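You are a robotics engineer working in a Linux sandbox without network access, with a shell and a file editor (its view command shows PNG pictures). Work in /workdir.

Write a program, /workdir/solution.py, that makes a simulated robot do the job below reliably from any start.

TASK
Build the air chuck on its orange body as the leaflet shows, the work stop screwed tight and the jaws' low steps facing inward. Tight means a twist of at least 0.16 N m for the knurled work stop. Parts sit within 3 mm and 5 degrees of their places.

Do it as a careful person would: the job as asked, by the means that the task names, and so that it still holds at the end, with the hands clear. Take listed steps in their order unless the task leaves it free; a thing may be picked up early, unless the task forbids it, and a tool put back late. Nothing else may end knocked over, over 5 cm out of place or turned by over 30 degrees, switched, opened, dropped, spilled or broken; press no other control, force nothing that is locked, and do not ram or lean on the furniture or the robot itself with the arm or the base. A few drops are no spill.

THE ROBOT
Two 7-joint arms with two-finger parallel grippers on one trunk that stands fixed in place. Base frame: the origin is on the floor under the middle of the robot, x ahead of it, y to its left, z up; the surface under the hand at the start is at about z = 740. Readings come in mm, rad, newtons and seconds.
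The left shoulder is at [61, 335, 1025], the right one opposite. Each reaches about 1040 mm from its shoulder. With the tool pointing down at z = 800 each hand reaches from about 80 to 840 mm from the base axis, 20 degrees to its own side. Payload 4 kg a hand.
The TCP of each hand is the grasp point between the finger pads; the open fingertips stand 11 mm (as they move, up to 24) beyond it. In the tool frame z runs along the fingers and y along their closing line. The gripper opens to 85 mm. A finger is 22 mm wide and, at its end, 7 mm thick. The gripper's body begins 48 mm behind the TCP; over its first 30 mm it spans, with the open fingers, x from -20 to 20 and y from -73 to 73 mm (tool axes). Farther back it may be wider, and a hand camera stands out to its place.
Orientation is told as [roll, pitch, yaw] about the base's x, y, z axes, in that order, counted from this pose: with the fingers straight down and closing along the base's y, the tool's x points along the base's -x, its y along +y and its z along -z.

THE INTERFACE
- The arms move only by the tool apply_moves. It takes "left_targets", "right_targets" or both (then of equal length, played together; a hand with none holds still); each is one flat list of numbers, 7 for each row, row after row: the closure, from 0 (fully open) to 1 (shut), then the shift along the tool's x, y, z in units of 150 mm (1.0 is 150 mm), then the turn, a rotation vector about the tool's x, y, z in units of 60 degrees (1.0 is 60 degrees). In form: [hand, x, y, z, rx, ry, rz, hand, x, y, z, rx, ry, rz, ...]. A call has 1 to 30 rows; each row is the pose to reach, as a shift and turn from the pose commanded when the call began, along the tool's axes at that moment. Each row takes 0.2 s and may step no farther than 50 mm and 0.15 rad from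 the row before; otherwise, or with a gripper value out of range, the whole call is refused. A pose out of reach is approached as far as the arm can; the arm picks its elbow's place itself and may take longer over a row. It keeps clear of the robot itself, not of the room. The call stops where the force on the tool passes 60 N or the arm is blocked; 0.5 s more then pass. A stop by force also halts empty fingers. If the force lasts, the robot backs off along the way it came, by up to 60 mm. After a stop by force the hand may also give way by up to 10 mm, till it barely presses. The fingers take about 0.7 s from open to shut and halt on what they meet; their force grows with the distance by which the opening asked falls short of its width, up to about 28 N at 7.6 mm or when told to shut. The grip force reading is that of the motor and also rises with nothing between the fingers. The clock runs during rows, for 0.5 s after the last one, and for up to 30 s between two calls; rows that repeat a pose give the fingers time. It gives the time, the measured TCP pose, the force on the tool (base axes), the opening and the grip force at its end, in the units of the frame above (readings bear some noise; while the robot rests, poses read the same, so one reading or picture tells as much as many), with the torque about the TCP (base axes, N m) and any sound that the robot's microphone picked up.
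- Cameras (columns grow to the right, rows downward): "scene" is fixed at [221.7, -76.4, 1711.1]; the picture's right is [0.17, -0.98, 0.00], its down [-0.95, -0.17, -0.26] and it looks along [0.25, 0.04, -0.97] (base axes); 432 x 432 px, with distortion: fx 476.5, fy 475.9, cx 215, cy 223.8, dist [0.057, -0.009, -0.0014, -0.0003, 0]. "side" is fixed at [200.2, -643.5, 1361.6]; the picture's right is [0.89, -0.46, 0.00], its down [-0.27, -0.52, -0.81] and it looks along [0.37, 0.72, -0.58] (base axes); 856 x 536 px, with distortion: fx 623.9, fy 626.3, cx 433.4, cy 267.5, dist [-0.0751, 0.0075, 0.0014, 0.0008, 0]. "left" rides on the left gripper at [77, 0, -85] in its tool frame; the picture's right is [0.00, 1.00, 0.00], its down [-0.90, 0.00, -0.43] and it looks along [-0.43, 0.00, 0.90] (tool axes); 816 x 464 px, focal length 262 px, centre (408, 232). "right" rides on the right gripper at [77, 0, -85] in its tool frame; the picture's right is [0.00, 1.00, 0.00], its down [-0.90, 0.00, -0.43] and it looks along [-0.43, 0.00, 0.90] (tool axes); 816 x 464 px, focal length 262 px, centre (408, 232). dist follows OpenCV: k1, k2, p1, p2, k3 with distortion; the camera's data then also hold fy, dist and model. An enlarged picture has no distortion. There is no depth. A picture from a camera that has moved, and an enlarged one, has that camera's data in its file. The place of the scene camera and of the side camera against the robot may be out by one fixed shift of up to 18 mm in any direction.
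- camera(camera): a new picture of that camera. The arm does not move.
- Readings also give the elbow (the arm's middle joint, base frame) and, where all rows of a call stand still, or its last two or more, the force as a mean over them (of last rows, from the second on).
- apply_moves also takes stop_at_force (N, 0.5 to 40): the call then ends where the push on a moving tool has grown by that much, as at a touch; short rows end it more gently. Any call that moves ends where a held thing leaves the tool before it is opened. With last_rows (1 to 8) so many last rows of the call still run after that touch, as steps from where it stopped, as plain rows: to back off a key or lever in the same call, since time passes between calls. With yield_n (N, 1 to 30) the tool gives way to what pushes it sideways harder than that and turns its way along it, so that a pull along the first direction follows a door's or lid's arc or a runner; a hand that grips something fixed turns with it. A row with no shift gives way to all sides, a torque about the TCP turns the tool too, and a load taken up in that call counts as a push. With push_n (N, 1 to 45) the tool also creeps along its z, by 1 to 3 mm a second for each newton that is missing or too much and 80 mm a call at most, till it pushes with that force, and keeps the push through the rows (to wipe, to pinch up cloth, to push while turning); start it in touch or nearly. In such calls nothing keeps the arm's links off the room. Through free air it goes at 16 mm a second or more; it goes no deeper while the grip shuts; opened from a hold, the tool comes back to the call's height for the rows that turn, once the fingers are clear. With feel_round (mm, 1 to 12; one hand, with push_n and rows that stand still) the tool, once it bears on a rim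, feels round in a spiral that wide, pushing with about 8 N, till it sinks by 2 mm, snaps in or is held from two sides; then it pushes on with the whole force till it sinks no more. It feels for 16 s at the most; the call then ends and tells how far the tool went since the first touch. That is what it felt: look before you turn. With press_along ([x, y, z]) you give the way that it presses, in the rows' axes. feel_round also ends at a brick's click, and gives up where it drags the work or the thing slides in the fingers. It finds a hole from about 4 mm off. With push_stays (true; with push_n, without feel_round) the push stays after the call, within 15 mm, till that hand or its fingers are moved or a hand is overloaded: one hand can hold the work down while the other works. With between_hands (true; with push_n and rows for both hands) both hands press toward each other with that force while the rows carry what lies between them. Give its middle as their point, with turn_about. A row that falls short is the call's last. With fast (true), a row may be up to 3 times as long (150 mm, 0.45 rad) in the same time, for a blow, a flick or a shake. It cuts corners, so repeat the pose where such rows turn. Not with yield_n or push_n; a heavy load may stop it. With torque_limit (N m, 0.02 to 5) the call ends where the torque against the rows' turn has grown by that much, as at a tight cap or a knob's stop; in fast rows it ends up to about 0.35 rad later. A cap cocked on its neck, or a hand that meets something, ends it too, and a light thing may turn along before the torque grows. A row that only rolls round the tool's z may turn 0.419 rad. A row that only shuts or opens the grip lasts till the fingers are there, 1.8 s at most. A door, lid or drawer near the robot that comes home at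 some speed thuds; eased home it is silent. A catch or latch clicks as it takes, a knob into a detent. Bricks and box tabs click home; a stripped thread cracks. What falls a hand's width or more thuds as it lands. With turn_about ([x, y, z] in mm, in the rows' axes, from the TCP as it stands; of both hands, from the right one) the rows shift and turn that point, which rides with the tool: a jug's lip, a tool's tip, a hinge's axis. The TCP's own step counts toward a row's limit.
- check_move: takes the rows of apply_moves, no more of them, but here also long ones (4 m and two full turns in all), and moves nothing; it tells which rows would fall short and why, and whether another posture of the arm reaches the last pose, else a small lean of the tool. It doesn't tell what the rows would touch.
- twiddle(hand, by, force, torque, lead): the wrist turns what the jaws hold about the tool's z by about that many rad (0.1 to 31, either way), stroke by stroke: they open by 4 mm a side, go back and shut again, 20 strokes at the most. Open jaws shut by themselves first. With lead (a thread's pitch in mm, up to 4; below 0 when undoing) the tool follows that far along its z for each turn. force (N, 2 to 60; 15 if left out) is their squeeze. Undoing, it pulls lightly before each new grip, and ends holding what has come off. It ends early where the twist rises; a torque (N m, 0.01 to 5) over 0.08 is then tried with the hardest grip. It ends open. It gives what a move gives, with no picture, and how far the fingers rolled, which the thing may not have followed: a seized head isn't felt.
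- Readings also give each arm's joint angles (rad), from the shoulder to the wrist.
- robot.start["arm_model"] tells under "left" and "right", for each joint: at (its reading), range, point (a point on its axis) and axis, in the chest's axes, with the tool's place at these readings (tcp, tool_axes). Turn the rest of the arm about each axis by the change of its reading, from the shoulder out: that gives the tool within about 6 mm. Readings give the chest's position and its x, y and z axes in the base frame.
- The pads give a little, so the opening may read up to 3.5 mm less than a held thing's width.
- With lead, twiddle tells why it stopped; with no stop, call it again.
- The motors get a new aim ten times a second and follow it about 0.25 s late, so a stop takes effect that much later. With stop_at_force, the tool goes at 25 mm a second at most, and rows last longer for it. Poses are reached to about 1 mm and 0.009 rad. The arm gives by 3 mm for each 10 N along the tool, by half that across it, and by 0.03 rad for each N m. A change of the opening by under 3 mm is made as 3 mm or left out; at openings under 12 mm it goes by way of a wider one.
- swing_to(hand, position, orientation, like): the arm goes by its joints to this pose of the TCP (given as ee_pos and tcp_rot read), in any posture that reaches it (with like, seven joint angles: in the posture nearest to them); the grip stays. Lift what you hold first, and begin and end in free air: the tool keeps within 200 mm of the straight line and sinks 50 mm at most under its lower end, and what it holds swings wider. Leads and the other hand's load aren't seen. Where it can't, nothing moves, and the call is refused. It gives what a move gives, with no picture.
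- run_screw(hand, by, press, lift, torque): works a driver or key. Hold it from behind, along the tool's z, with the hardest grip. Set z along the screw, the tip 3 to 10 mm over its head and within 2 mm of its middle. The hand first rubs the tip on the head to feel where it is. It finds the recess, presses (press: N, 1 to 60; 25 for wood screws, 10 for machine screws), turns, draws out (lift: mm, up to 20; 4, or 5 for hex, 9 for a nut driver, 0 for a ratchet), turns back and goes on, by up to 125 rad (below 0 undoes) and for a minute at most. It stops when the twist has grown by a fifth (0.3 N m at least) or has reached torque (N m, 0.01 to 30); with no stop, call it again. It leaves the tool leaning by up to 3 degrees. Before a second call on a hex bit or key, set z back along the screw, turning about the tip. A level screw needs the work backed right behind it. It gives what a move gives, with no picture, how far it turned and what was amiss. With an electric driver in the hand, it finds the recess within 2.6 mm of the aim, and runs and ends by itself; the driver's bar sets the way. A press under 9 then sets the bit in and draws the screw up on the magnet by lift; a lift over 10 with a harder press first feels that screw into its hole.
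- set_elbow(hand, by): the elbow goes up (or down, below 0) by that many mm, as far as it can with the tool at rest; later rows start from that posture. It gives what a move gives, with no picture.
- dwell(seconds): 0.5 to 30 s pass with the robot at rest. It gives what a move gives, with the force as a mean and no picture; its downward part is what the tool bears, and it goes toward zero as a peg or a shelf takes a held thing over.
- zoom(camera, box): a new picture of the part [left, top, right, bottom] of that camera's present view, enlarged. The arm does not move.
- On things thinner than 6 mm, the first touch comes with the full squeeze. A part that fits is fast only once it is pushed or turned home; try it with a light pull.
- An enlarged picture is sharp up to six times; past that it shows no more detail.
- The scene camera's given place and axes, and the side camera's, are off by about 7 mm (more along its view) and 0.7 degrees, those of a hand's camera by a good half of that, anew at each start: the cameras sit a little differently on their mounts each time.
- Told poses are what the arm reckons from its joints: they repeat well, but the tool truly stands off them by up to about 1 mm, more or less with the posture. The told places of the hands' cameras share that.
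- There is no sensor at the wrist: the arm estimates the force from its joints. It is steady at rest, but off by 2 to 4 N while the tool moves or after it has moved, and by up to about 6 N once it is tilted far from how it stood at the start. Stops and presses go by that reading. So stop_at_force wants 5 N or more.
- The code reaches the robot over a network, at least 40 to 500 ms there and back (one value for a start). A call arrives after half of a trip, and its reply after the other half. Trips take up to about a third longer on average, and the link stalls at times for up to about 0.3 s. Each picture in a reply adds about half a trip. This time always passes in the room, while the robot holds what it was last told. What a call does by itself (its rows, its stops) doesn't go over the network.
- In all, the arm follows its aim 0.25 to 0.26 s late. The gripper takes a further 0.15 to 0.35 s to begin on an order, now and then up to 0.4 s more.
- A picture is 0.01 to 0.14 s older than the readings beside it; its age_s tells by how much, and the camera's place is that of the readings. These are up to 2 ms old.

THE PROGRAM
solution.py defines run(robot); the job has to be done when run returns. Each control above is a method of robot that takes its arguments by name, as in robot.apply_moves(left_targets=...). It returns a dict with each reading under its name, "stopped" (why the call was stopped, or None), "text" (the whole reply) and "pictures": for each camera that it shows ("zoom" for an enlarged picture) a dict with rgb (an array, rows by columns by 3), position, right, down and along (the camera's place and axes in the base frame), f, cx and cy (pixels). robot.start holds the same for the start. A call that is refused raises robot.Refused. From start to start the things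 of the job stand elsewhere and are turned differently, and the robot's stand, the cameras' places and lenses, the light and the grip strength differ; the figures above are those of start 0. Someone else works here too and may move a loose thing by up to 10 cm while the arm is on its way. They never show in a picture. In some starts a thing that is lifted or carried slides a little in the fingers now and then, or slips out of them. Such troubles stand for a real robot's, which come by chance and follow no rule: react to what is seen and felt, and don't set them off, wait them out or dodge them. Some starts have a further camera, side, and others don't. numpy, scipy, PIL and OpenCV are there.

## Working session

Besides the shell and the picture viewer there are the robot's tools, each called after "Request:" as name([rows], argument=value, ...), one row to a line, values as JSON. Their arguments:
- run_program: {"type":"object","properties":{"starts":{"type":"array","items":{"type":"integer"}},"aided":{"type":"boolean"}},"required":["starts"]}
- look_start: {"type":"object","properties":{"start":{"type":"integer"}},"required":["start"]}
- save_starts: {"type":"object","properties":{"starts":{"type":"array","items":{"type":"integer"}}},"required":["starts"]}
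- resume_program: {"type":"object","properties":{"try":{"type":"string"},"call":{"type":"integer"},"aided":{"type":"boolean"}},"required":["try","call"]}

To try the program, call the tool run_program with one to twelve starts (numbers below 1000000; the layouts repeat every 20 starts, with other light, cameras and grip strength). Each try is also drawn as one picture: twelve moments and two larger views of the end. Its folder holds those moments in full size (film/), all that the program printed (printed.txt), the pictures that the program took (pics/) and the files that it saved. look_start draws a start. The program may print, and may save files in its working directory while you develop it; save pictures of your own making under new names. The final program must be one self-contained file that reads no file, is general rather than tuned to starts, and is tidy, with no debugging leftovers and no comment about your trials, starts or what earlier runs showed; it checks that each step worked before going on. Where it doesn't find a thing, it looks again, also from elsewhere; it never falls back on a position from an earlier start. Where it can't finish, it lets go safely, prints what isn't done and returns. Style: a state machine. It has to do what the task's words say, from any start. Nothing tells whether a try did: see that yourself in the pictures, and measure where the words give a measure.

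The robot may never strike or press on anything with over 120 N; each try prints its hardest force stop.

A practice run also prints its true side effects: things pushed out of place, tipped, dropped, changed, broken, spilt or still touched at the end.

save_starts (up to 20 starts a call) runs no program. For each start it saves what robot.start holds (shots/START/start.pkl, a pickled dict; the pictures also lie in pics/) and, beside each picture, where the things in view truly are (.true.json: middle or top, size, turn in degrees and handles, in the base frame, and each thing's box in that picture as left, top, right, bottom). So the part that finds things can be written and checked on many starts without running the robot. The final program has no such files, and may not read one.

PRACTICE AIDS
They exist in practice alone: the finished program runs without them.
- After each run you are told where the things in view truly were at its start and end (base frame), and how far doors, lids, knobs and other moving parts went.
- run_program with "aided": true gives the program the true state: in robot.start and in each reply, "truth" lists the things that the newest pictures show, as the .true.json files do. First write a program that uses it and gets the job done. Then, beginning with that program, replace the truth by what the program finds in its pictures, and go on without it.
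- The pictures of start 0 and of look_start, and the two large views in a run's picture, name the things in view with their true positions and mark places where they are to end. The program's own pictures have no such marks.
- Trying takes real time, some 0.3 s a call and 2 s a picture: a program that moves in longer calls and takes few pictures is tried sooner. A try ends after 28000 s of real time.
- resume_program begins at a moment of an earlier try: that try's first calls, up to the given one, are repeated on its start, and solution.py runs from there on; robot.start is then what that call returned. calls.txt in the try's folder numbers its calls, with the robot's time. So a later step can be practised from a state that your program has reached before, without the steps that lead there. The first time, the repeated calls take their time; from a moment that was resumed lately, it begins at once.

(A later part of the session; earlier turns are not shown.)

Request:
run_program(starts=[200,201,202,203,204,205,206,207,208,209])

```text
start 200: the program ran to its end; ended at 732 s after 283 calls; force stops 0; side effects: none; picture: runs/032_start200/film.png
truly, at the start (base frame, mm): chuck piston middle [417.0, -101.0, 759.0], turned -8.0 degrees; chuck cover middle [602.0, 246.0, 752.0], turned -31.0 degrees; master jaw middle [601.0, -169.0, 759.0], turned 72.0 degrees; stepped top jaw middle [522.0, -147.0, 760.0], turned -177.0 degrees; master jaw middle [396.0, -39.0, 759.0], turned 113.0 degrees; stepped top jaw middle [477.0, -245.0, 760.0], turned -156.0 degrees; master jaw middle [622.0, -58.0, 759.0], turned -107.0 degrees; stepped top jaw middle [525.0, -301.0, 760.0], turned -57.0 degrees; knurled work stop middle [379.0, 233.0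, 747.0], turned -164.0 degrees; air chuck leaflet middle [808.0, 37.0, 873.0], turned -89.0 degrees; soft jaw pack middle [415.0, 472.0, 750.0], turned -4.0 degrees
truly, at the end (base frame, mm): chuck piston middle [535.0, 30.0, 788.0], turned 0.0 degrees; chuck cover middle [535.0, 30.0, 798.0], turned -90.0 degrees; master jaw middle [516.0, -3.0, 789.0], turned 60.0 degrees; stepped top jaw middle [515.0, -5.0, 820.0], turned -120.0 degrees; master jaw middle [516.0, 63.0, 789.0], turned 120.0 degrees; stepped top jaw middle [515.0, 66.0, 820.0], turned 120.0 degrees; master jaw middle [573.0, 30.0, 789.0], turned 180.0 degrees; stepped top jaw middle [577.0, 30.0, 820.0], turned 0.0 degrees; knurled work stop middle [535.0, 30.0, 817.0], turned 52.0 degrees; soft jaw pack middle [415.0, 472.0, 750.0], turned -4.0 degrees; orange plug middle [395.0, -508.0, 748.0], turned 0.0 degrees; green plug middle [443.0, -508.0, 748.0], turned 0.0 degrees; blue plug middle [491.0, -508.0, 748.0], turned 0.0 degrees; brown sample mailer right inner wall middle [400.0, 571.0, 741.0], turned to 0.0 degrees (shut 90.0, open 0.0); brown sample mailer right wall top middle [400.0, 604.0, 741.0], turned to 0.0 degrees (shut 90.0, open 0.0); brown sample mailer right outer wall middle [400.0, 638.0, 741.0], turned to -0.0 degrees (shut 90.0, open 0.0)
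truly, parts that move: brown sample mailer right inner wall turns from 90 (shut) to 0 (open) degrees: 0 at the start, 0 to 0 on the way, 0 at the end; brown sample mailer right wall top turns from 90 (shut) to 0 (open) degrees: 0 at the start, 0 to 0 on the way, 0 at the end; brown sample mailer right outer wall turns from 90 (shut) to 0 (open) degrees: -0 at the start, -0 to -0 on the way, -0 at the end; brown sample mailer right front ear turns from 90 (shut) to 0 (open) degrees: -0 at the start, -0 to -0 on the way, -0 at the end; brown sample mailer right back ear turns from 90 (shut) to 0 (open) degrees: 0 at the start, 0 to 0 on the way, 0 at the end; brown sample mailer right lid wing turns from 90 (shut) to 0 (open) degrees: 0 at the start, 0 to 0 on the way, 0 at the end
Setback in pick: the piston is no longer where it was
Setback in carry: the right arm stopped short: stopped in row 4 (right hand): the held thing left the tool; the commanded pose is now the measured one
Setback in pick: the master jaw is no longer where it was
Setback in carry: the left arm stopped short: stopped in row 5 (left hand): the held thing left the tool; the commanded pose is now the measured one
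The chuck is built: all parts are in their places and the work stop is tight.

start 201: the program ran to its end; ended at 608 s after 272 calls; force stops 0; side effects: none; picture: runs/032_start201/film.png
truly, at the start (base frame, mm): chuck piston middle [412.0, 96.0, 759.0], turned 13.0 degrees; chuck cover middle [473.0, 228.0, 752.0], turned 17.0 degrees; master jaw middle [412.0, 11.0, 759.0], turned 65.0 degrees; stepped top jaw middle [357.0, 49.0, 760.0], turned -35.0 degrees; master jaw middle [534.0, -249.0, 759.0], turned 98.0 degrees; stepped top jaw middle [411.0, -96.0, 760.0], turned -131.0 degrees; master jaw middle [656.0, 127.0, 759.0], turned 38.0 degrees; stepped top jaw middle [487.0, -128.0, 760.0], turned 161.0 degrees; knurled work stop middle [362.0, 234.0, 747.0], turned 84.0 degrees; soft jaw pack middle [415.0, 472.0, 750.0], turned -4.0 degrees; brown sample mailer right inner wall middle [400.0, 571.0, 741.0], turned to 0.0 degrees (shut 90.0, open 0.0); air chuck leaflet middle [813.0, 41.0, 873.0], turned -91.0 degrees
truly, at the end (base frame, mm): chuck piston middle [535.0, 30.0, 788.0], turned 13.0 degrees; chuck cover middle [535.0, 29.0, 798.0], turned 30.0 degrees; master jaw middle [516.0, -3.0, 789.0], turned 60.0 degrees; stepped top jaw middle [576.0, 30.0, 820.0], turned 0.0 degrees; master jaw middle [516.0, 63.0, 789.0], turned 120.0 degrees; stepped top jaw middle [515.0, -6.0, 820.0], turned -120.0 degrees; master jaw middle [573.0, 30.0, 789.0], turned 0.0 degrees; stepped top jaw middle [515.0, 65.0, 820.0], turned 120.0 degrees; knurled work stop middle [535.0, 30.0, 817.0], turned -74.0 degrees; soft jaw pack middle [415.0, 472.0, 750.0], turned -4.0 degrees; orange plug middle [395.0, -508.0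, 748.0], turned 0.0 degrees; green plug middle [443.0, -508.0, 748.0], turned 0.0 degrees; blue plug middle [491.0, -508.0, 748.0], turned 0.0 degrees; brown sample mailer right inner wall middle [400.0, 571.0, 741.0], turned to 0.0 degrees (shut 90.0, open 0.0); brown sample mailer right wall top middle [400.0, 604.0, 741.0], turned to 0.0 degrees (shut 90.0, open 0.0); brown sample mailer right outer wall middle [400.0, 638.0, 741.0], turned to -0.0 degrees (shut 90.0, open 0.0)
truly, parts that move: brown sample mailer right inner wall turns from 90 (shut) to 0 (open) degrees: 0 at the start, 0 to 0 on the way, 0 at the end; brown sample mailer right wall top turns from 90 (shut) to 0 (open) degrees: 0 at the start, 0 to 0 on the way, 0 at the end; brown sample mailer right outer wall turns from 90 (shut) to 0 (open) degrees: -0 at the start, -0 to -0 on the way, -0 at the end; brown sample mailer right front ear turns from 90 (shut) to 0 (open) degrees: -0 at the start, -0 to -0 on the way, -0 at the end; brown sample mailer right back ear turns from 90 (shut) to 0 (open) degrees: 0 at the start, 0 to 0 on the way, 0 at the end; brown sample mailer right lid wing turns from 90 (shut) to 0 (open) degrees: 0 at the start, 0 to 0 on the way, 0 at the end
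The chuck is built: all parts are in their places and the work stop is tight.

start 202: the program ran to its end; ended at 582 s after 240 calls; force stops 0; side effects: none; picture: runs/032_start202/film.png
truly, at the start (base frame, mm): chuck piston middle [435.0, 238.0, 759.0], turned -9.0 degrees; chuck cover middle [626.0, 219.0, 752.0], turned 154.0 degrees; master jaw middle [506.0, -120.0, 759.0], turned -96.0 degrees; stepped top jaw middle [545.0, -185.0, 760.0], turned 161.0 degrees; master jaw middle [491.0, -71.0, 759.0], turned 157.0 degrees; stepped top jaw middle [589.0, -347.0, 760.0], turned 8.0 degrees; master jaw middle [469.0, 30.0, 759.0], turned -53.0 degrees; stepped top jaw middle [700.0, -61.0, 760.0], turned -164.0 degrees; knurled work stop middle [431.0, 86.0, 747.0], turned 97.0 degrees; soft jaw pack middle [465.0, 422.0, 750.0], turned -4.0 degrees; brown sample mailer right inner wall middle [450.0, 521.0, 741.0], turned to 0.0 degrees (shut 90.0, open 0.0); brown sample mailer right wall top middle [450.0, 554.0, 741.0], turned to 0.0 degrees (shut 90.0, open 0.0); air chuck leaflet middle [854.0, 7.0, 873.0], turned -95.0 degrees
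truly, at the end (base frame, mm): chuck piston middle [585.0, -20.0, 788.0], turned -38.0 degrees; chuck cover middle [585.0, -20.0, 798.0], turned 150.0 degrees; master jaw middle [566.0, -53.0, 789.0], turned -120.0 degrees; stepped top jaw middle [564.0, -55.0, 820.0], turned -120.0 degrees; master jaw middle [623.0, -20.0, 789.0], turned -180.0 degrees; stepped top jaw middle [626.0, -20.0, 820.0], turned 0.0 degrees; master jaw middle [566.0, 13.0, 789.0], turned -60.0 degrees; stepped top jaw middle [565.0, 16.0, 820.0], turned 120.0 degrees; knurled work stop middle [585.0, -20.0, 817.0], turned -33.0 degrees; soft jaw pack middle [465.0, 422.0, 750.0], turned -4.0 degrees; brown sample mailer right inner wall middle [450.0, 521.0, 741.0], turned to 0.0 degrees (shut 90.0, open 0.0); orange plug middle [445.0, -558.0, 748.0], turned 0.0 degrees; brown sample mailer right wall top middle [450.0, 554.0, 741.0], turned to 0.0 degrees (shut 90.0, open 0.0); green plug middle [493.0, -558.0, 748.0], turned 0.0 degrees; brown sample mailer right outer wall middle [450.0, 588.0, 741.0], turned to -0.0 degrees (shut 90.0, open 0.0); brown sample mailer right front ear middle [364.0, 597.0, 741.0], turned to -0.0 degrees (shut 90.0, open 0.0)
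truly, parts that move: brown sample mailer right inner wall turns from 90 (shut) to 0 (open) degrees: 0 at the start, 0 to 0 on the way, 0 at the end; brown sample mailer right wall top turns from 90 (shut) to 0 (open) degrees: 0 at the start, 0 to 0 on the way, 0 at the end; brown sample mailer right outer wall turns from 90 (shut) to 0 (open) degrees: -0 at the start, -0 to -0 on the way, -0 at the end; brown sample mailer right front ear turns from 90 (shut) to 0 (open) degrees: -0 at the start, -0 to -0 on the way, -0 at the end; brown sample mailer right back ear turns from 90 (shut) to 0 (open) degrees: 0 at the start, 0 to 0 on the way, 0 at the end; brown sample mailer right lid wing turns from 90 (shut) to 0 (open) degrees: 0 at the start, 0 to 0 on the way, 0 at the end
Setback in carry: the right arm stopped short: stopped in row 4 (right hand): the held thing left the tool; the commanded pose is now the measured one
The chuck is built: all parts are in their places and the work stop is tight.

start 203: the program ran to its end; ended at 593 s after 230 calls; force stops 0; side effects: none; picture: runs/032_start203/film.png
truly, at the start (base frame, mm): chuck piston middle [594.0, 118.0, 759.0], turned -41.0 degrees; chuck cover middle [578.0, 261.0, 752.0], turned -179.0 degrees; master jaw middle [527.0, -219.0, 759.0], turned -157.0 degrees; stepped top jaw middle [583.0, -77.0, 760.0], turned 24.0 degrees; master jaw middle [434.0, -334.0, 759.0], turned -26.0 degrees; stepped top jaw middle [520.0, -123.0, 760.0], turned -53.0 degrees; master jaw middle [416.0, -116.0, 759.0], turned 98.0 degrees; stepped top jaw middle [397.0, -30.0, 760.0], turned 155.0 degrees; knurled work stop middle [431.0, 252.0, 747.0], turned -61.0 degrees; air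 chuck leaflet middle [760.0, 101.0, 873.0], turned -88.0 degrees; blue plug middle [491.0, -507.0, 748.0], turned 0.0 degrees; green plug middle [443.0, -507.0, 748.0], turned 0.0 degrees; orange plug middle [395.0, -507.0, 748.0], turned 0.0 degrees
truly, at the end (base frame, mm): chuck piston middle [535.0, 30.0, 788.0], turned -41.0 degrees; chuck cover middle [536.0, 30.0, 798.0], turned 150.0 degrees; master jaw middle [516.0, -3.0, 789.0], turned -120.0 degrees; stepped top jaw middle [576.0, 30.0, 820.0], turned 0.0 degrees; master jaw middle [573.0, 30.0, 789.0], turned 0.0 degrees; stepped top jaw middle [515.0, -6.0, 820.0], turned -120.0 degrees; master jaw middle [516.0, 63.0, 789.0], turned 120.0 degrees; stepped top jaw middle [515.0, 65.0, 820.0], turned 120.0 degrees; knurled work stop middle [535.0, 30.0, 817.0], turned 139.0 degrees; soft jaw pack middle [415.0, 472.0, 750.0], turned -4.0 degrees; orange plug middle [395.0, -507.0, 748.0], turned 0.0 degrees; green plug middle [443.0, -507.0, 748.0], turned 0.0 degrees; blue plug middle [491.0, -507.0, 748.0], turned 0.0 degrees; brown sample mailer right inner wall middle [400.0, 571.0, 741.0], turned to 0.0 degrees (shut 90.0, open 0.0); brown sample mailer right wall top middle [400.0, 604.0, 741.0], turned to 0.0 degrees (shut 90.0, open 0.0); brown sample mailer right outer wall middle [400.0, 638.0, 741.0], turned to -0.0 degrees (shut 90.0, open 0.0)
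truly, parts that move: brown sample mailer right inner wall turns from 90 (shut) to 0 (open) degrees: 0 at the start, 0 to 0 on the way, 0 at the end; brown sample mailer right wall top turns from 90 (shut) to 0 (open) degrees: 0 at the start, 0 to 0 on the way, 0 at the end; brown sample mailer right outer wall turns from 90 (shut) to 0 (open) degrees: -0 at the start, -0 to -0 on the way, -0 at the end; brown sample mailer right front ear turns from 90 (shut) to 0 (open) degrees: -0 at the start, -0 to -0 on the way, -0 at the end; brown sample mailer right back ear turns from 90 (shut) to 0 (open) degrees: 0 at the start, 0 to 0 on the way, 0 at the end
The chuck is built: all parts are in their places and the work stop is tight.

start 204: the program ran to its end; ended at 530 s after 225 calls; force stops 0; side effects: none; picture: runs/032_start204/film.png
truly, at the start (base frame, mm): chuck piston middle [513.0, -138.0, 759.0], turned 179.0 degrees; chuck cover middle [425.0, 200.0, 752.0], turned -88.0 degrees; master jaw middle [531.0, -189.0, 759.0], turned -74.0 degrees; stepped top jaw middle [452.0, -90.0, 760.0], turned 53.0 degrees; master jaw middle [591.0, -77.0, 759.0], turned -22.0 degrees; stepped top jaw middle [355.0, 24.0, 760.0], turned 33.0 degrees; master jaw middle [309.0, -195.0, 759.0], turned -133.0 degrees; stepped top jaw middle [571.0, -297.0, 760.0], turned 89.0 degrees; knurled work stop middle [560.0, 149.0, 747.0], turned 96.0 degrees; blue plug middle [441.0, -507.0, 748.0], turned 0.0 degrees; green plug middle [393.0, -507.0, 748.0], turned 0.0 degrees; air chuck leaflet middle [749.0, 40.0, 873.0], turned -86.0 degrees; orange plug middle [345.0, -507.0, 748.0], turned 0.0 degrees; soft jaw pack middle [365.0,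 472.0, 750.0], turned -4.0 degrees
truly, at the end (base frame, mm): chuck piston middle [485.0, 30.0, 788.0], turned -180.0 degrees; chuck cover middle [485.0, 31.0, 798.0], turned -90.0 degrees; master jaw middle [466.0, 63.0, 789.0], turned -60.0 degrees; stepped top jaw middle [464.0, 66.0, 820.0], turned 120.0 degrees; master jaw middle [523.0, 30.0, 789.0], turned 0.0 degrees; stepped top jaw middle [526.0, 30.0, 820.0], turned 0.0 degrees; master jaw middle [466.0, -3.0, 789.0], turned -120.0 degrees; stepped top jaw middle [464.0, -5.0, 820.0], turned -120.0 degrees; knurled work stop middle [485.0, 30.0, 817.0], turned -64.0 degrees; soft jaw pack middle [365.0, 472.0, 750.0], turned -4.0 degrees; green plug middle [393.0, -507.0, 748.0], turned 0.0 degrees; blue plug middle [441.0, -507.0, 748.0], turned 0.0 degrees; orange plug middle [345.0, -507.0, 748.0], turned 0.0 degrees; brown sample mailer right inner wall middle [350.0, 571.0, 741.0], turned to 0.0 degrees (shut 90.0, open 0.0); brown sample mailer right wall top middle [350.0, 604.0, 741.0], turned to 0.0 degrees (shut 90.0, open 0.0); brown sample mailer right outer wall middle [350.0, 638.0, 741.0], turned to -0.0 degrees (shut 90.0, open 0.0)
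truly, parts that move: brown sample mailer right inner wall turns from 90 (shut) to 0 (open) degrees: 0 at the start, 0 to 0 on the way, 0 at the end; brown sample mailer right wall top turns from 90 (shut) to 0 (open) degrees: 0 at the start, 0 to 0 on the way, 0 at the end; brown sample mailer right outer wall turns from 90 (shut) to 0 (open) degrees: -0 at the start, -0 to -0 on the way, -0 at the end; brown sample mailer right back ear turns from 90 (shut) to 0 (open) degrees: 0 at the start, 0 to 0 on the way, 0 at the end; brown sample mailer right front ear turns from 90 (shut) to 0 (open) degrees: -0 at the start, -0 to -0 on the way, -0 at the end
The chuck is built: all parts are in their places and the work stop is tight.

start 205: the program ran to its end; ended at 547 s after 234 calls; force stops 0; side effects: none; picture: runs/032_start205/film.png
truly, at the start (base frame, mm): chuck piston middle [534.0, 118.0, 759.0], turned 116.0 degrees; chuck cover middle [643.0, 46.0, 752.0], turned 88.0 degrees; master jaw middle [605.0, -222.0, 759.0], turned -121.0 degrees; stepped top jaw middle [564.0, -280.0, 760.0], turned -64.0 degrees; master jaw middle [408.0, -73.0, 759.0], turned 160.0 degrees; stepped top jaw middle [518.0, -434.0, 760.0], turned 56.0 degrees; master jaw middle [543.0, -345.0, 759.0], turned -49.0 degrees; stepped top jaw middle [450.0, -263.0, 760.0], turned 7.0 degrees; knurled work stop middle [508.0, -196.0, 747.0], turned -110.0 degrees; soft jaw pack middle [465.0, 322.0, 750.0], turned -4.0 degrees; air chuck leaflet middle [843.0, -41.0, 873.0], turned -86.0 degrees; brown sample mailer right inner wall middle [450.0, 421.0, 741.0], turned to 0.0 degrees (shut 90.0, open 0.0); brown sample mailer right wall top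 middle [450.0, 454.0, 741.0], turned to 0.0 degrees (shut 90.0, open 0.0)
truly, at the end (base frame, mm): chuck piston middle [585.0, -120.0, 788.0], turned 84.0 degrees; chuck cover middle [586.0, -120.0, 798.0], turned 30.0 degrees; master jaw middle [566.0, -153.0, 789.0], turned -120.0 degrees; stepped top jaw middle [626.0, -120.0, 820.0], turned 0.0 degrees; master jaw middle [566.0, -87.0, 789.0], turned 120.0 degrees; stepped top jaw middle [564.0, -85.0, 820.0], turned 120.0 degrees; master jaw middle [623.0, -120.0, 789.0], turned 0.0 degrees; stepped top jaw middle [565.0, -156.0, 820.0], turned -120.0 degrees; knurled work stop middle [585.0, -120.0, 817.0], turned 125.0 degrees; brown sample mailer right inner wall middle [450.0, 421.0, 741.0], turned to 0.0 degrees (shut 90.0, open 0.0); soft jaw pack middle [465.0, 322.0, 750.0], turned -4.0 degrees; brown sample mailer right wall top middle [450.0, 454.0, 741.0], turned to 0.0 degrees (shut 90.0, open 0.0); brown sample mailer right outer wall middle [450.0, 488.0, 741.0], turned to -0.0 degrees (shut 90.0, open 0.0); brown sample mailer right front ear middle [364.0, 497.0, 741.0], turned to -0.0 degrees (shut 90.0, open 0.0); brown sample mailer right back ear middle [535.0, 497.0, 741.0], turned to 0.0 degrees (shut 90.0, open 0.0); brown sample mailer front wall middle [363.0, 617.0, 741.0], turned to 0.0 degrees (shut 90.0, open 0.0)
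truly, parts that move: brown sample mailer right inner wall turns from 90 (shut) to 0 (open) degrees: 0 at the start, 0 to 0 on the way, 0 at the end; brown sample mailer right wall top turns from 90 (shut) to 0 (open) degrees: 0 at the start, 0 to 0 on the way, 0 at the end; brown sample mailer right outer wall turns from 90 (shut) to 0 (open) degrees: -0 at the start, -0 to -0 on the way, -0 at the end; brown sample mailer right front ear turns from 90 (shut) to 0 (open) degrees: -0 at the start, -0 to -0 on the way, -0 at the end; brown sample mailer right back ear turns from 90 (shut) to 0 (open) degrees: 0 at the start, 0 to 0 on the way, 0 at the end; brown sample mailer front wall turns from 90 (shut) to 0 (open) degrees: 0 at the start, 0 to 0 on the way, 0 at the end; brown sample mailer right lid wing turns from 90 (shut) to 0 (open) degrees: 0 at the start, 0 to 0 on the way, 0 at the end
Setback in pick: the piston is no longer where it was
The chuck is built: all parts are in their places and the work stop is tight.

start 206: the program ran to its end; ended at 532 s after 237 calls; force stops 0; side effects: none; picture: runs/032_start206/film.png
truly, at the start (base frame, mm): chuck piston middle [441.0, 141.0, 759.0], turned -16.0 degrees; chuck cover middle [565.0, 134.0, 752.0], turned 82.0 degrees; master jaw middle [525.0, 36.0, 759.0], turned -174.0 degrees; stepped top jaw middle [402.0, 79.0, 760.0], turned -105.0 degrees; master jaw middle [505.0, -430.0, 759.0], turned 145.0 degrees; stepped top jaw middle [697.0, -241.0, 760.0], turned -52.0 degrees; master jaw middle [701.0, -71.0, 759.0], turned 14.0 degrees; stepped top jaw middle [661.0, 17.0, 760.0], turned 134.0 degrees; knurled work stop middle [517.0, -176.0, 747.0], turned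 147.0 degrees; soft jaw pack middle [465.0, 372.0, 750.0], turned -4.0 degrees
truly, at the end (base frame, mm): chuck piston middle [585.0, -70.0, 788.0], turned -46.0 degrees; chuck cover middle [585.0, -70.0, 798.0], turned 30.0 degrees; master jaw middle [623.0, -70.0, 789.0], turned -180.0 degrees; stepped top jaw middle [565.0, -106.0, 820.0], turned -120.0 degrees; master jaw middle [566.0, -103.0, 789.0], turned -120.0 degrees; stepped top jaw middle [627.0, -70.0, 820.0], turned 0.0 degrees; master jaw middle [566.0, -37.0, 789.0], turned -60.0 degrees; stepped top jaw middle [565.0, -35.0, 820.0], turned 120.0 degrees; knurled work stop middle [585.0, -70.0, 817.0], turned 22.0 degrees; soft jaw pack middle [465.0, 372.0, 750.0], turned -4.0 degrees; brown sample mailer right inner wall middle [450.0, 471.0, 741.0], turned to 0.0 degrees (shut 90.0, open 0.0); brown sample mailer right wall top middle [450.0, 504.0, 741.0], turned to 0.0 degrees (shut 90.0, open 0.0); brown sample mailer right outer wall middle [450.0, 538.0, 741.0], turned to -0.0 degrees (shut 90.0, open 0.0); brown sample mailer right front ear middle [364.0, 547.0, 741.0], turned to -0.0 degrees (shut 90.0, open 0.0); brown sample mailer right back ear middle [535.0, 547.0, 741.0], turned to 0.0 degrees (shut 90.0, open 0.0); orange plug middle [445.0, -607.0, 748.0], turned 0.0 degrees
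truly, parts that move: brown sample mailer right inner wall turns from 90 (shut) to 0 (open) degrees: 0 at the start, 0 to 0 on the way, 0 at the end; brown sample mailer right wall top turns from 90 (shut) to 0 (open) degrees: 0 at the start, 0 to 0 on the way, 0 at the end; brown sample mailer right outer wall turns from 90 (shut) to 0 (open) degrees: -0 at the start, -0 to -0 on the way, -0 at the end; brown sample mailer right front ear turns from 90 (shut) to 0 (open) degrees: -0 at the start, -0 to -0 on the way, -0 at the end; brown sample mailer right back ear turns from 90 (shut) to 0 (open) degrees: 0 at the start, 0 to 0 on the way, 0 at the end; brown sample mailer front wall turns from 90 (shut) to 0 (open) degrees: 0 at the start, 0 to 0 on the way, 0 at the end
The chuck is built: all parts are in their places and the work stop is tight.

start 207: the program ran to its end; ended at 665 s after 259 calls; force stops 0; side effects: none; picture: runs/032_start207/film.png
truly, at the start (base frame, mm): chuck piston middle [470.0, 311.0, 759.0], turned -66.0 degrees; chuck cover middle [502.0, 187.0, 752.0], turned 107.0 degrees; master jaw middle [450.0, -282.0, 759.0], turned 154.0 degrees; stepped top jaw middle [548.0, -95.0, 760.0], turned 117.0 degrees; master jaw middle [474.0, -113.0, 759.0], turned 174.0 degrees; stepped top jaw middle [537.0, -270.0, 760.0], turned 62.0 degrees; master jaw middle [391.0, -149.0, 759.0], turned -48.0 degrees; stepped top jaw middle [389.0, 99.0, 760.0], turned 168.0 degrees; knurled work stop middle [375.0, 313.0, 747.0], turned -37.0 degrees; soft jaw pack middle [415.0, 472.0, 750.0], turned -4.0 degrees; air chuck leaflet middle [788.0, -57.0, 873.0], turned -88.0 degrees; blue plug middle [491.0,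 -508.0, 748.0], turned 0.0 degrees; green plug middle [443.0, -508.0, 748.0], turned 0.0 degrees; orange plug middle [395.0, -508.0, 748.0], turned 0.0 degrees; brown sample mailer right inner wall middle [400.0, 571.0, 741.0], turned to 0.0 degrees (shut 90.0, open 0.0)
truly, at the end (base frame, mm): chuck piston middle [535.0, 30.0, 788.0], turned -96.0 degrees; chuck cover middle [535.0, 30.0, 798.0], turned 150.0 degrees; master jaw middle [516.0, -3.0, 789.0], turned -120.0 degrees; stepped top jaw middle [515.0, 65.0, 820.0], turned 120.0 degrees; master jaw middle [573.0, 30.0, 789.0], turned 180.0 degrees; stepped top jaw middle [576.0, 30.0, 820.0], turned 0.0 degrees; master jaw middle [516.0, 63.0, 789.0], turned -60.0 degrees; stepped top jaw middle [515.0, -6.0, 820.0], turned -120.0 degrees; knurled work stop middle [535.0, 30.0, 817.0], turned 166.0 degrees; soft jaw pack middle [415.0, 472.0, 750.0], turned -4.0 degrees; orange plug middle [395.0, -508.0, 748.0], turned 0.0 degrees; green plug middle [443.0, -508.0, 748.0], turned 0.0 degrees; blue plug middle [491.0, -508.0, 748.0], turned 0.0 degrees; brown sample mailer right inner wall middle [400.0, 571.0, 741.0], turned to 0.0 degrees (shut 90.0, open 0.0); brown sample mailer right wall top middle [400.0, 604.0, 741.0], turned to 0.0 degrees (shut 90.0, open 0.0); brown sample mailer right outer wall middle [400.0, 638.0, 741.0], turned to -0.0 degrees (shut 90.0, open 0.0)
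truly, parts that move: brown sample mailer right inner wall turns from 90 (shut) to 0 (open) degrees: 0 at the start, 0 to 0 on the way, 0 at the end; brown sample mailer right wall top turns from 90 (shut) to 0 (open) degrees: 0 at the start, 0 to 0 on the way, 0 at the end; brown sample mailer right outer wall turns from 90 (shut) to 0 (open) degrees: -0 at the start, -0 to -0 on the way, -0 at the end; brown sample mailer right front ear turns from 90 (shut) to 0 (open) degrees: -0 at the start, -0 to -0 on the way, -0 at the end; brown sample mailer right back ear turns from 90 (shut) to 0 (open) degrees: 0 at the start, 0 to 0 on the way, 0 at the end
The chuck is built: all parts are in their places and the work stop is tight.

start 208: the program ran to its end; ended at 561 s after 227 calls; force stops 0; side effects: none; picture: runs/032_start208/film.png
truly, at the start (base frame, mm): chuck piston middle [322.0, 330.0, 759.0], turned -122.0 degrees; chuck cover middle [462.0, 236.0, 752.0], turned 179.0 degrees; master jaw middle [494.0, -115.0, 759.0], turned 48.0 degrees; stepped top jaw middle [527.0, -49.0, 760.0], turned 71.0 degrees; master jaw middle [299.0, -236.0, 759.0], turned 142.0 degrees; stepped top jaw middle [403.0, -119.0, 760.0], turned 127.0 degrees; master jaw middle [583.0, 200.0, 759.0], turned -148.0 degrees; stepped top jaw middle [618.0, 73.0, 760.0], turned 75.0 degrees; knurled work stop middle [562.0, 315.0, 747.0], turned 134.0 degrees
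truly, at the end (base frame, mm): chuck piston middle [485.0, 80.0, 788.0], turned -152.0 degrees; chuck cover middle [486.0, 79.0, 798.0], turned 150.0 degrees; master jaw middle [466.0, 47.0, 789.0], turned 60.0 degrees; stepped top jaw middle [464.0, 115.0, 820.0], turned 120.0 degrees; master jaw middle [523.0, 80.0, 789.0], turned 180.0 degrees; stepped top jaw middle [465.0, 44.0, 820.0], turned -120.0 degrees; master jaw middle [466.0, 113.0, 789.0], turned -60.0 degrees; stepped top jaw middle [526.0, 80.0, 820.0], turned 0.0 degrees; knurled work stop middle [485.0, 80.0, 817.0], turned -25.0 degrees; green plug middle [393.0, -458.0, 748.0], turned 0.0 degrees; blue plug middle [441.0, -458.0, 748.0], turned 0.0 degrees; orange plug middle [345.0, -458.0, 748.0], turned 0.0 degrees; soft jaw pack middle [365.0, 522.0, 750.0], turned -4.0 degrees; brown sample mailer right inner wall middle [350.0, 621.0, 741.0], turned to 0.0 degrees (shut 90.0, open 0.0); brown sample mailer right wall top middle [350.0, 654.0, 741.0], turned to 0.0 degrees (shut 90.0, open 0.0); brown sample mailer right outer wall middle [350.0, 688.0, 741.0], turned to -0.0 degrees (shut 90.0, open 0.0)
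truly, parts that move: brown sample mailer right inner wall turns from 90 (shut) to 0 (open) degrees: 0 at the start, 0 to 0 on the way, 0 at the end; brown sample mailer right wall top turns from 90 (shut) to 0 (open) degrees: 0 at the start, 0 to 0 on the way, 0 at the end; brown sample mailer right outer wall turns from 90 (shut) to 0 (open) degrees: -0 at the start, -0 to -0 on the way, -0 at the end; brown sample mailer right back ear turns from 90 (shut) to 0 (open) degrees: 0 at the start, 0 to 0 on the way, 0 at the end; brown sample mailer right front ear turns from 90 (shut) to 0 (open) degrees: -0 at the start, -0 to -0 on the way, -0 at the end; brown sample mailer right lid wing turns from 90 (shut) to 0 (open) degrees: 0 at the start, 0 to 0 on the way, 0 at the end
The chuck is built: all parts are in their places and the work stop is tight.

start 209: the program ran to its end; ended at 557 s after 224 calls; force stops 0; side effects: none; picture: runs/032_start209/film.png
truly, at the start (base frame, mm): chuck piston middle [398.0, -126.0, 759.0], turned -173.0 degrees; chuck cover middle [574.0, 103.0, 752.0], turned 127.0 degrees; master jaw middle [684.0, -222.0, 759.0], turned 97.0 degrees; stepped top jaw middle [374.0, -304.0, 760.0], turned 23.0 degrees; master jaw middle [653.0, -123.0, 759.0], turned -162.0 degrees; stepped top jaw middle [662.0, -49.0, 760.0], turned 52.0 degrees; master jaw middle [457.0, -390.0, 759.0], turned -172.0 degrees; stepped top jaw middle [526.0, -365.0, 760.0], turned -59.0 degrees; knurled work stop middle [392.0, 144.0, 747.0], turned -46.0 degrees; air chuck leaflet middle [822.0, -79.0, 873.0], turned -89.0 degrees; soft jaw pack middle [415.0, 372.0, 750.0], turned -4.0 degrees
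truly, at the end (base frame, mm): chuck piston middle [535.0, -70.0, 788.0], turned -169.0 degrees; chuck cover middle [536.0, -70.0, 798.0], turned 150.0 degrees; master jaw middle [516.0, -37.0, 789.0], turned 120.0 degrees; stepped top jaw middle [577.0, -69.0, 820.0], turned 0.0 degrees; master jaw middle [573.0, -70.0, 789.0], turned -180.0 degrees; stepped top jaw middle [515.0, -34.0, 820.0], turned 120.0 degrees; master jaw middle [516.0, -103.0, 789.0], turned -120.0 degrees; stepped top jaw middle [515.0, -105.0, 820.0], turned -120.0 degrees; knurled work stop middle [535.0, -70.0, 817.0], turned 156.0 degrees; soft jaw pack middle [415.0, 372.0, 750.0], turned -4.0 degrees; brown sample mailer right inner wall middle [400.0, 471.0, 741.0], turned to 0.0 degrees (shut 90.0, open 0.0); brown sample mailer right wall top middle [400.0, 504.0, 741.0], turned to 0.0 degrees (shut 90.0, open 0.0); brown sample mailer right outer wall middle [400.0, 538.0, 741.0], turned to -0.0 degrees (shut 90.0, open 0.0); brown sample mailer right back ear middle [485.0, 547.0, 741.0], turned to 0.0 degrees (shut 90.0, open 0.0); brown sample mailer right front ear middle [314.0, 547.0, 741.0], turned to -0.0 degrees (shut 90.0, open 0.0); orange plug middle [395.0, -607.0, 748.0], turned 0.0 degrees
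truly, parts that move: brown sample mailer right inner wall turns from 90 (shut) to 0 (open) degrees: 0 at the start, 0 to 0 on the way, 0 at the end; brown sample mailer right wall top turns from 90 (shut) to 0 (open) degrees: 0 at the start, 0 to 0 on the way, 0 at the end; brown sample mailer right outer wall turns from 90 (shut) to 0 (open) degrees: -0 at the start, -0 to -0 on the way, -0 at the end; brown sample mailer right back ear turns from 90 (shut) to 0 (open) degrees: 0 at the start, 0 to 0 on the way, 0 at the end; brown sample mailer right front ear turns from 90 (shut) to 0 (open) degrees: -0 at the start, -0 to -0 on the way, -0 at the end; brown sample mailer right lid wing turns from 90 (shut) to 0 (open) degrees: 0 at the start, 0 to 0 on the way, 0 at the end
Setback in pick: the piston is no longer where it was
The chuck is built: all parts are in their places and the work stop is tight.
```

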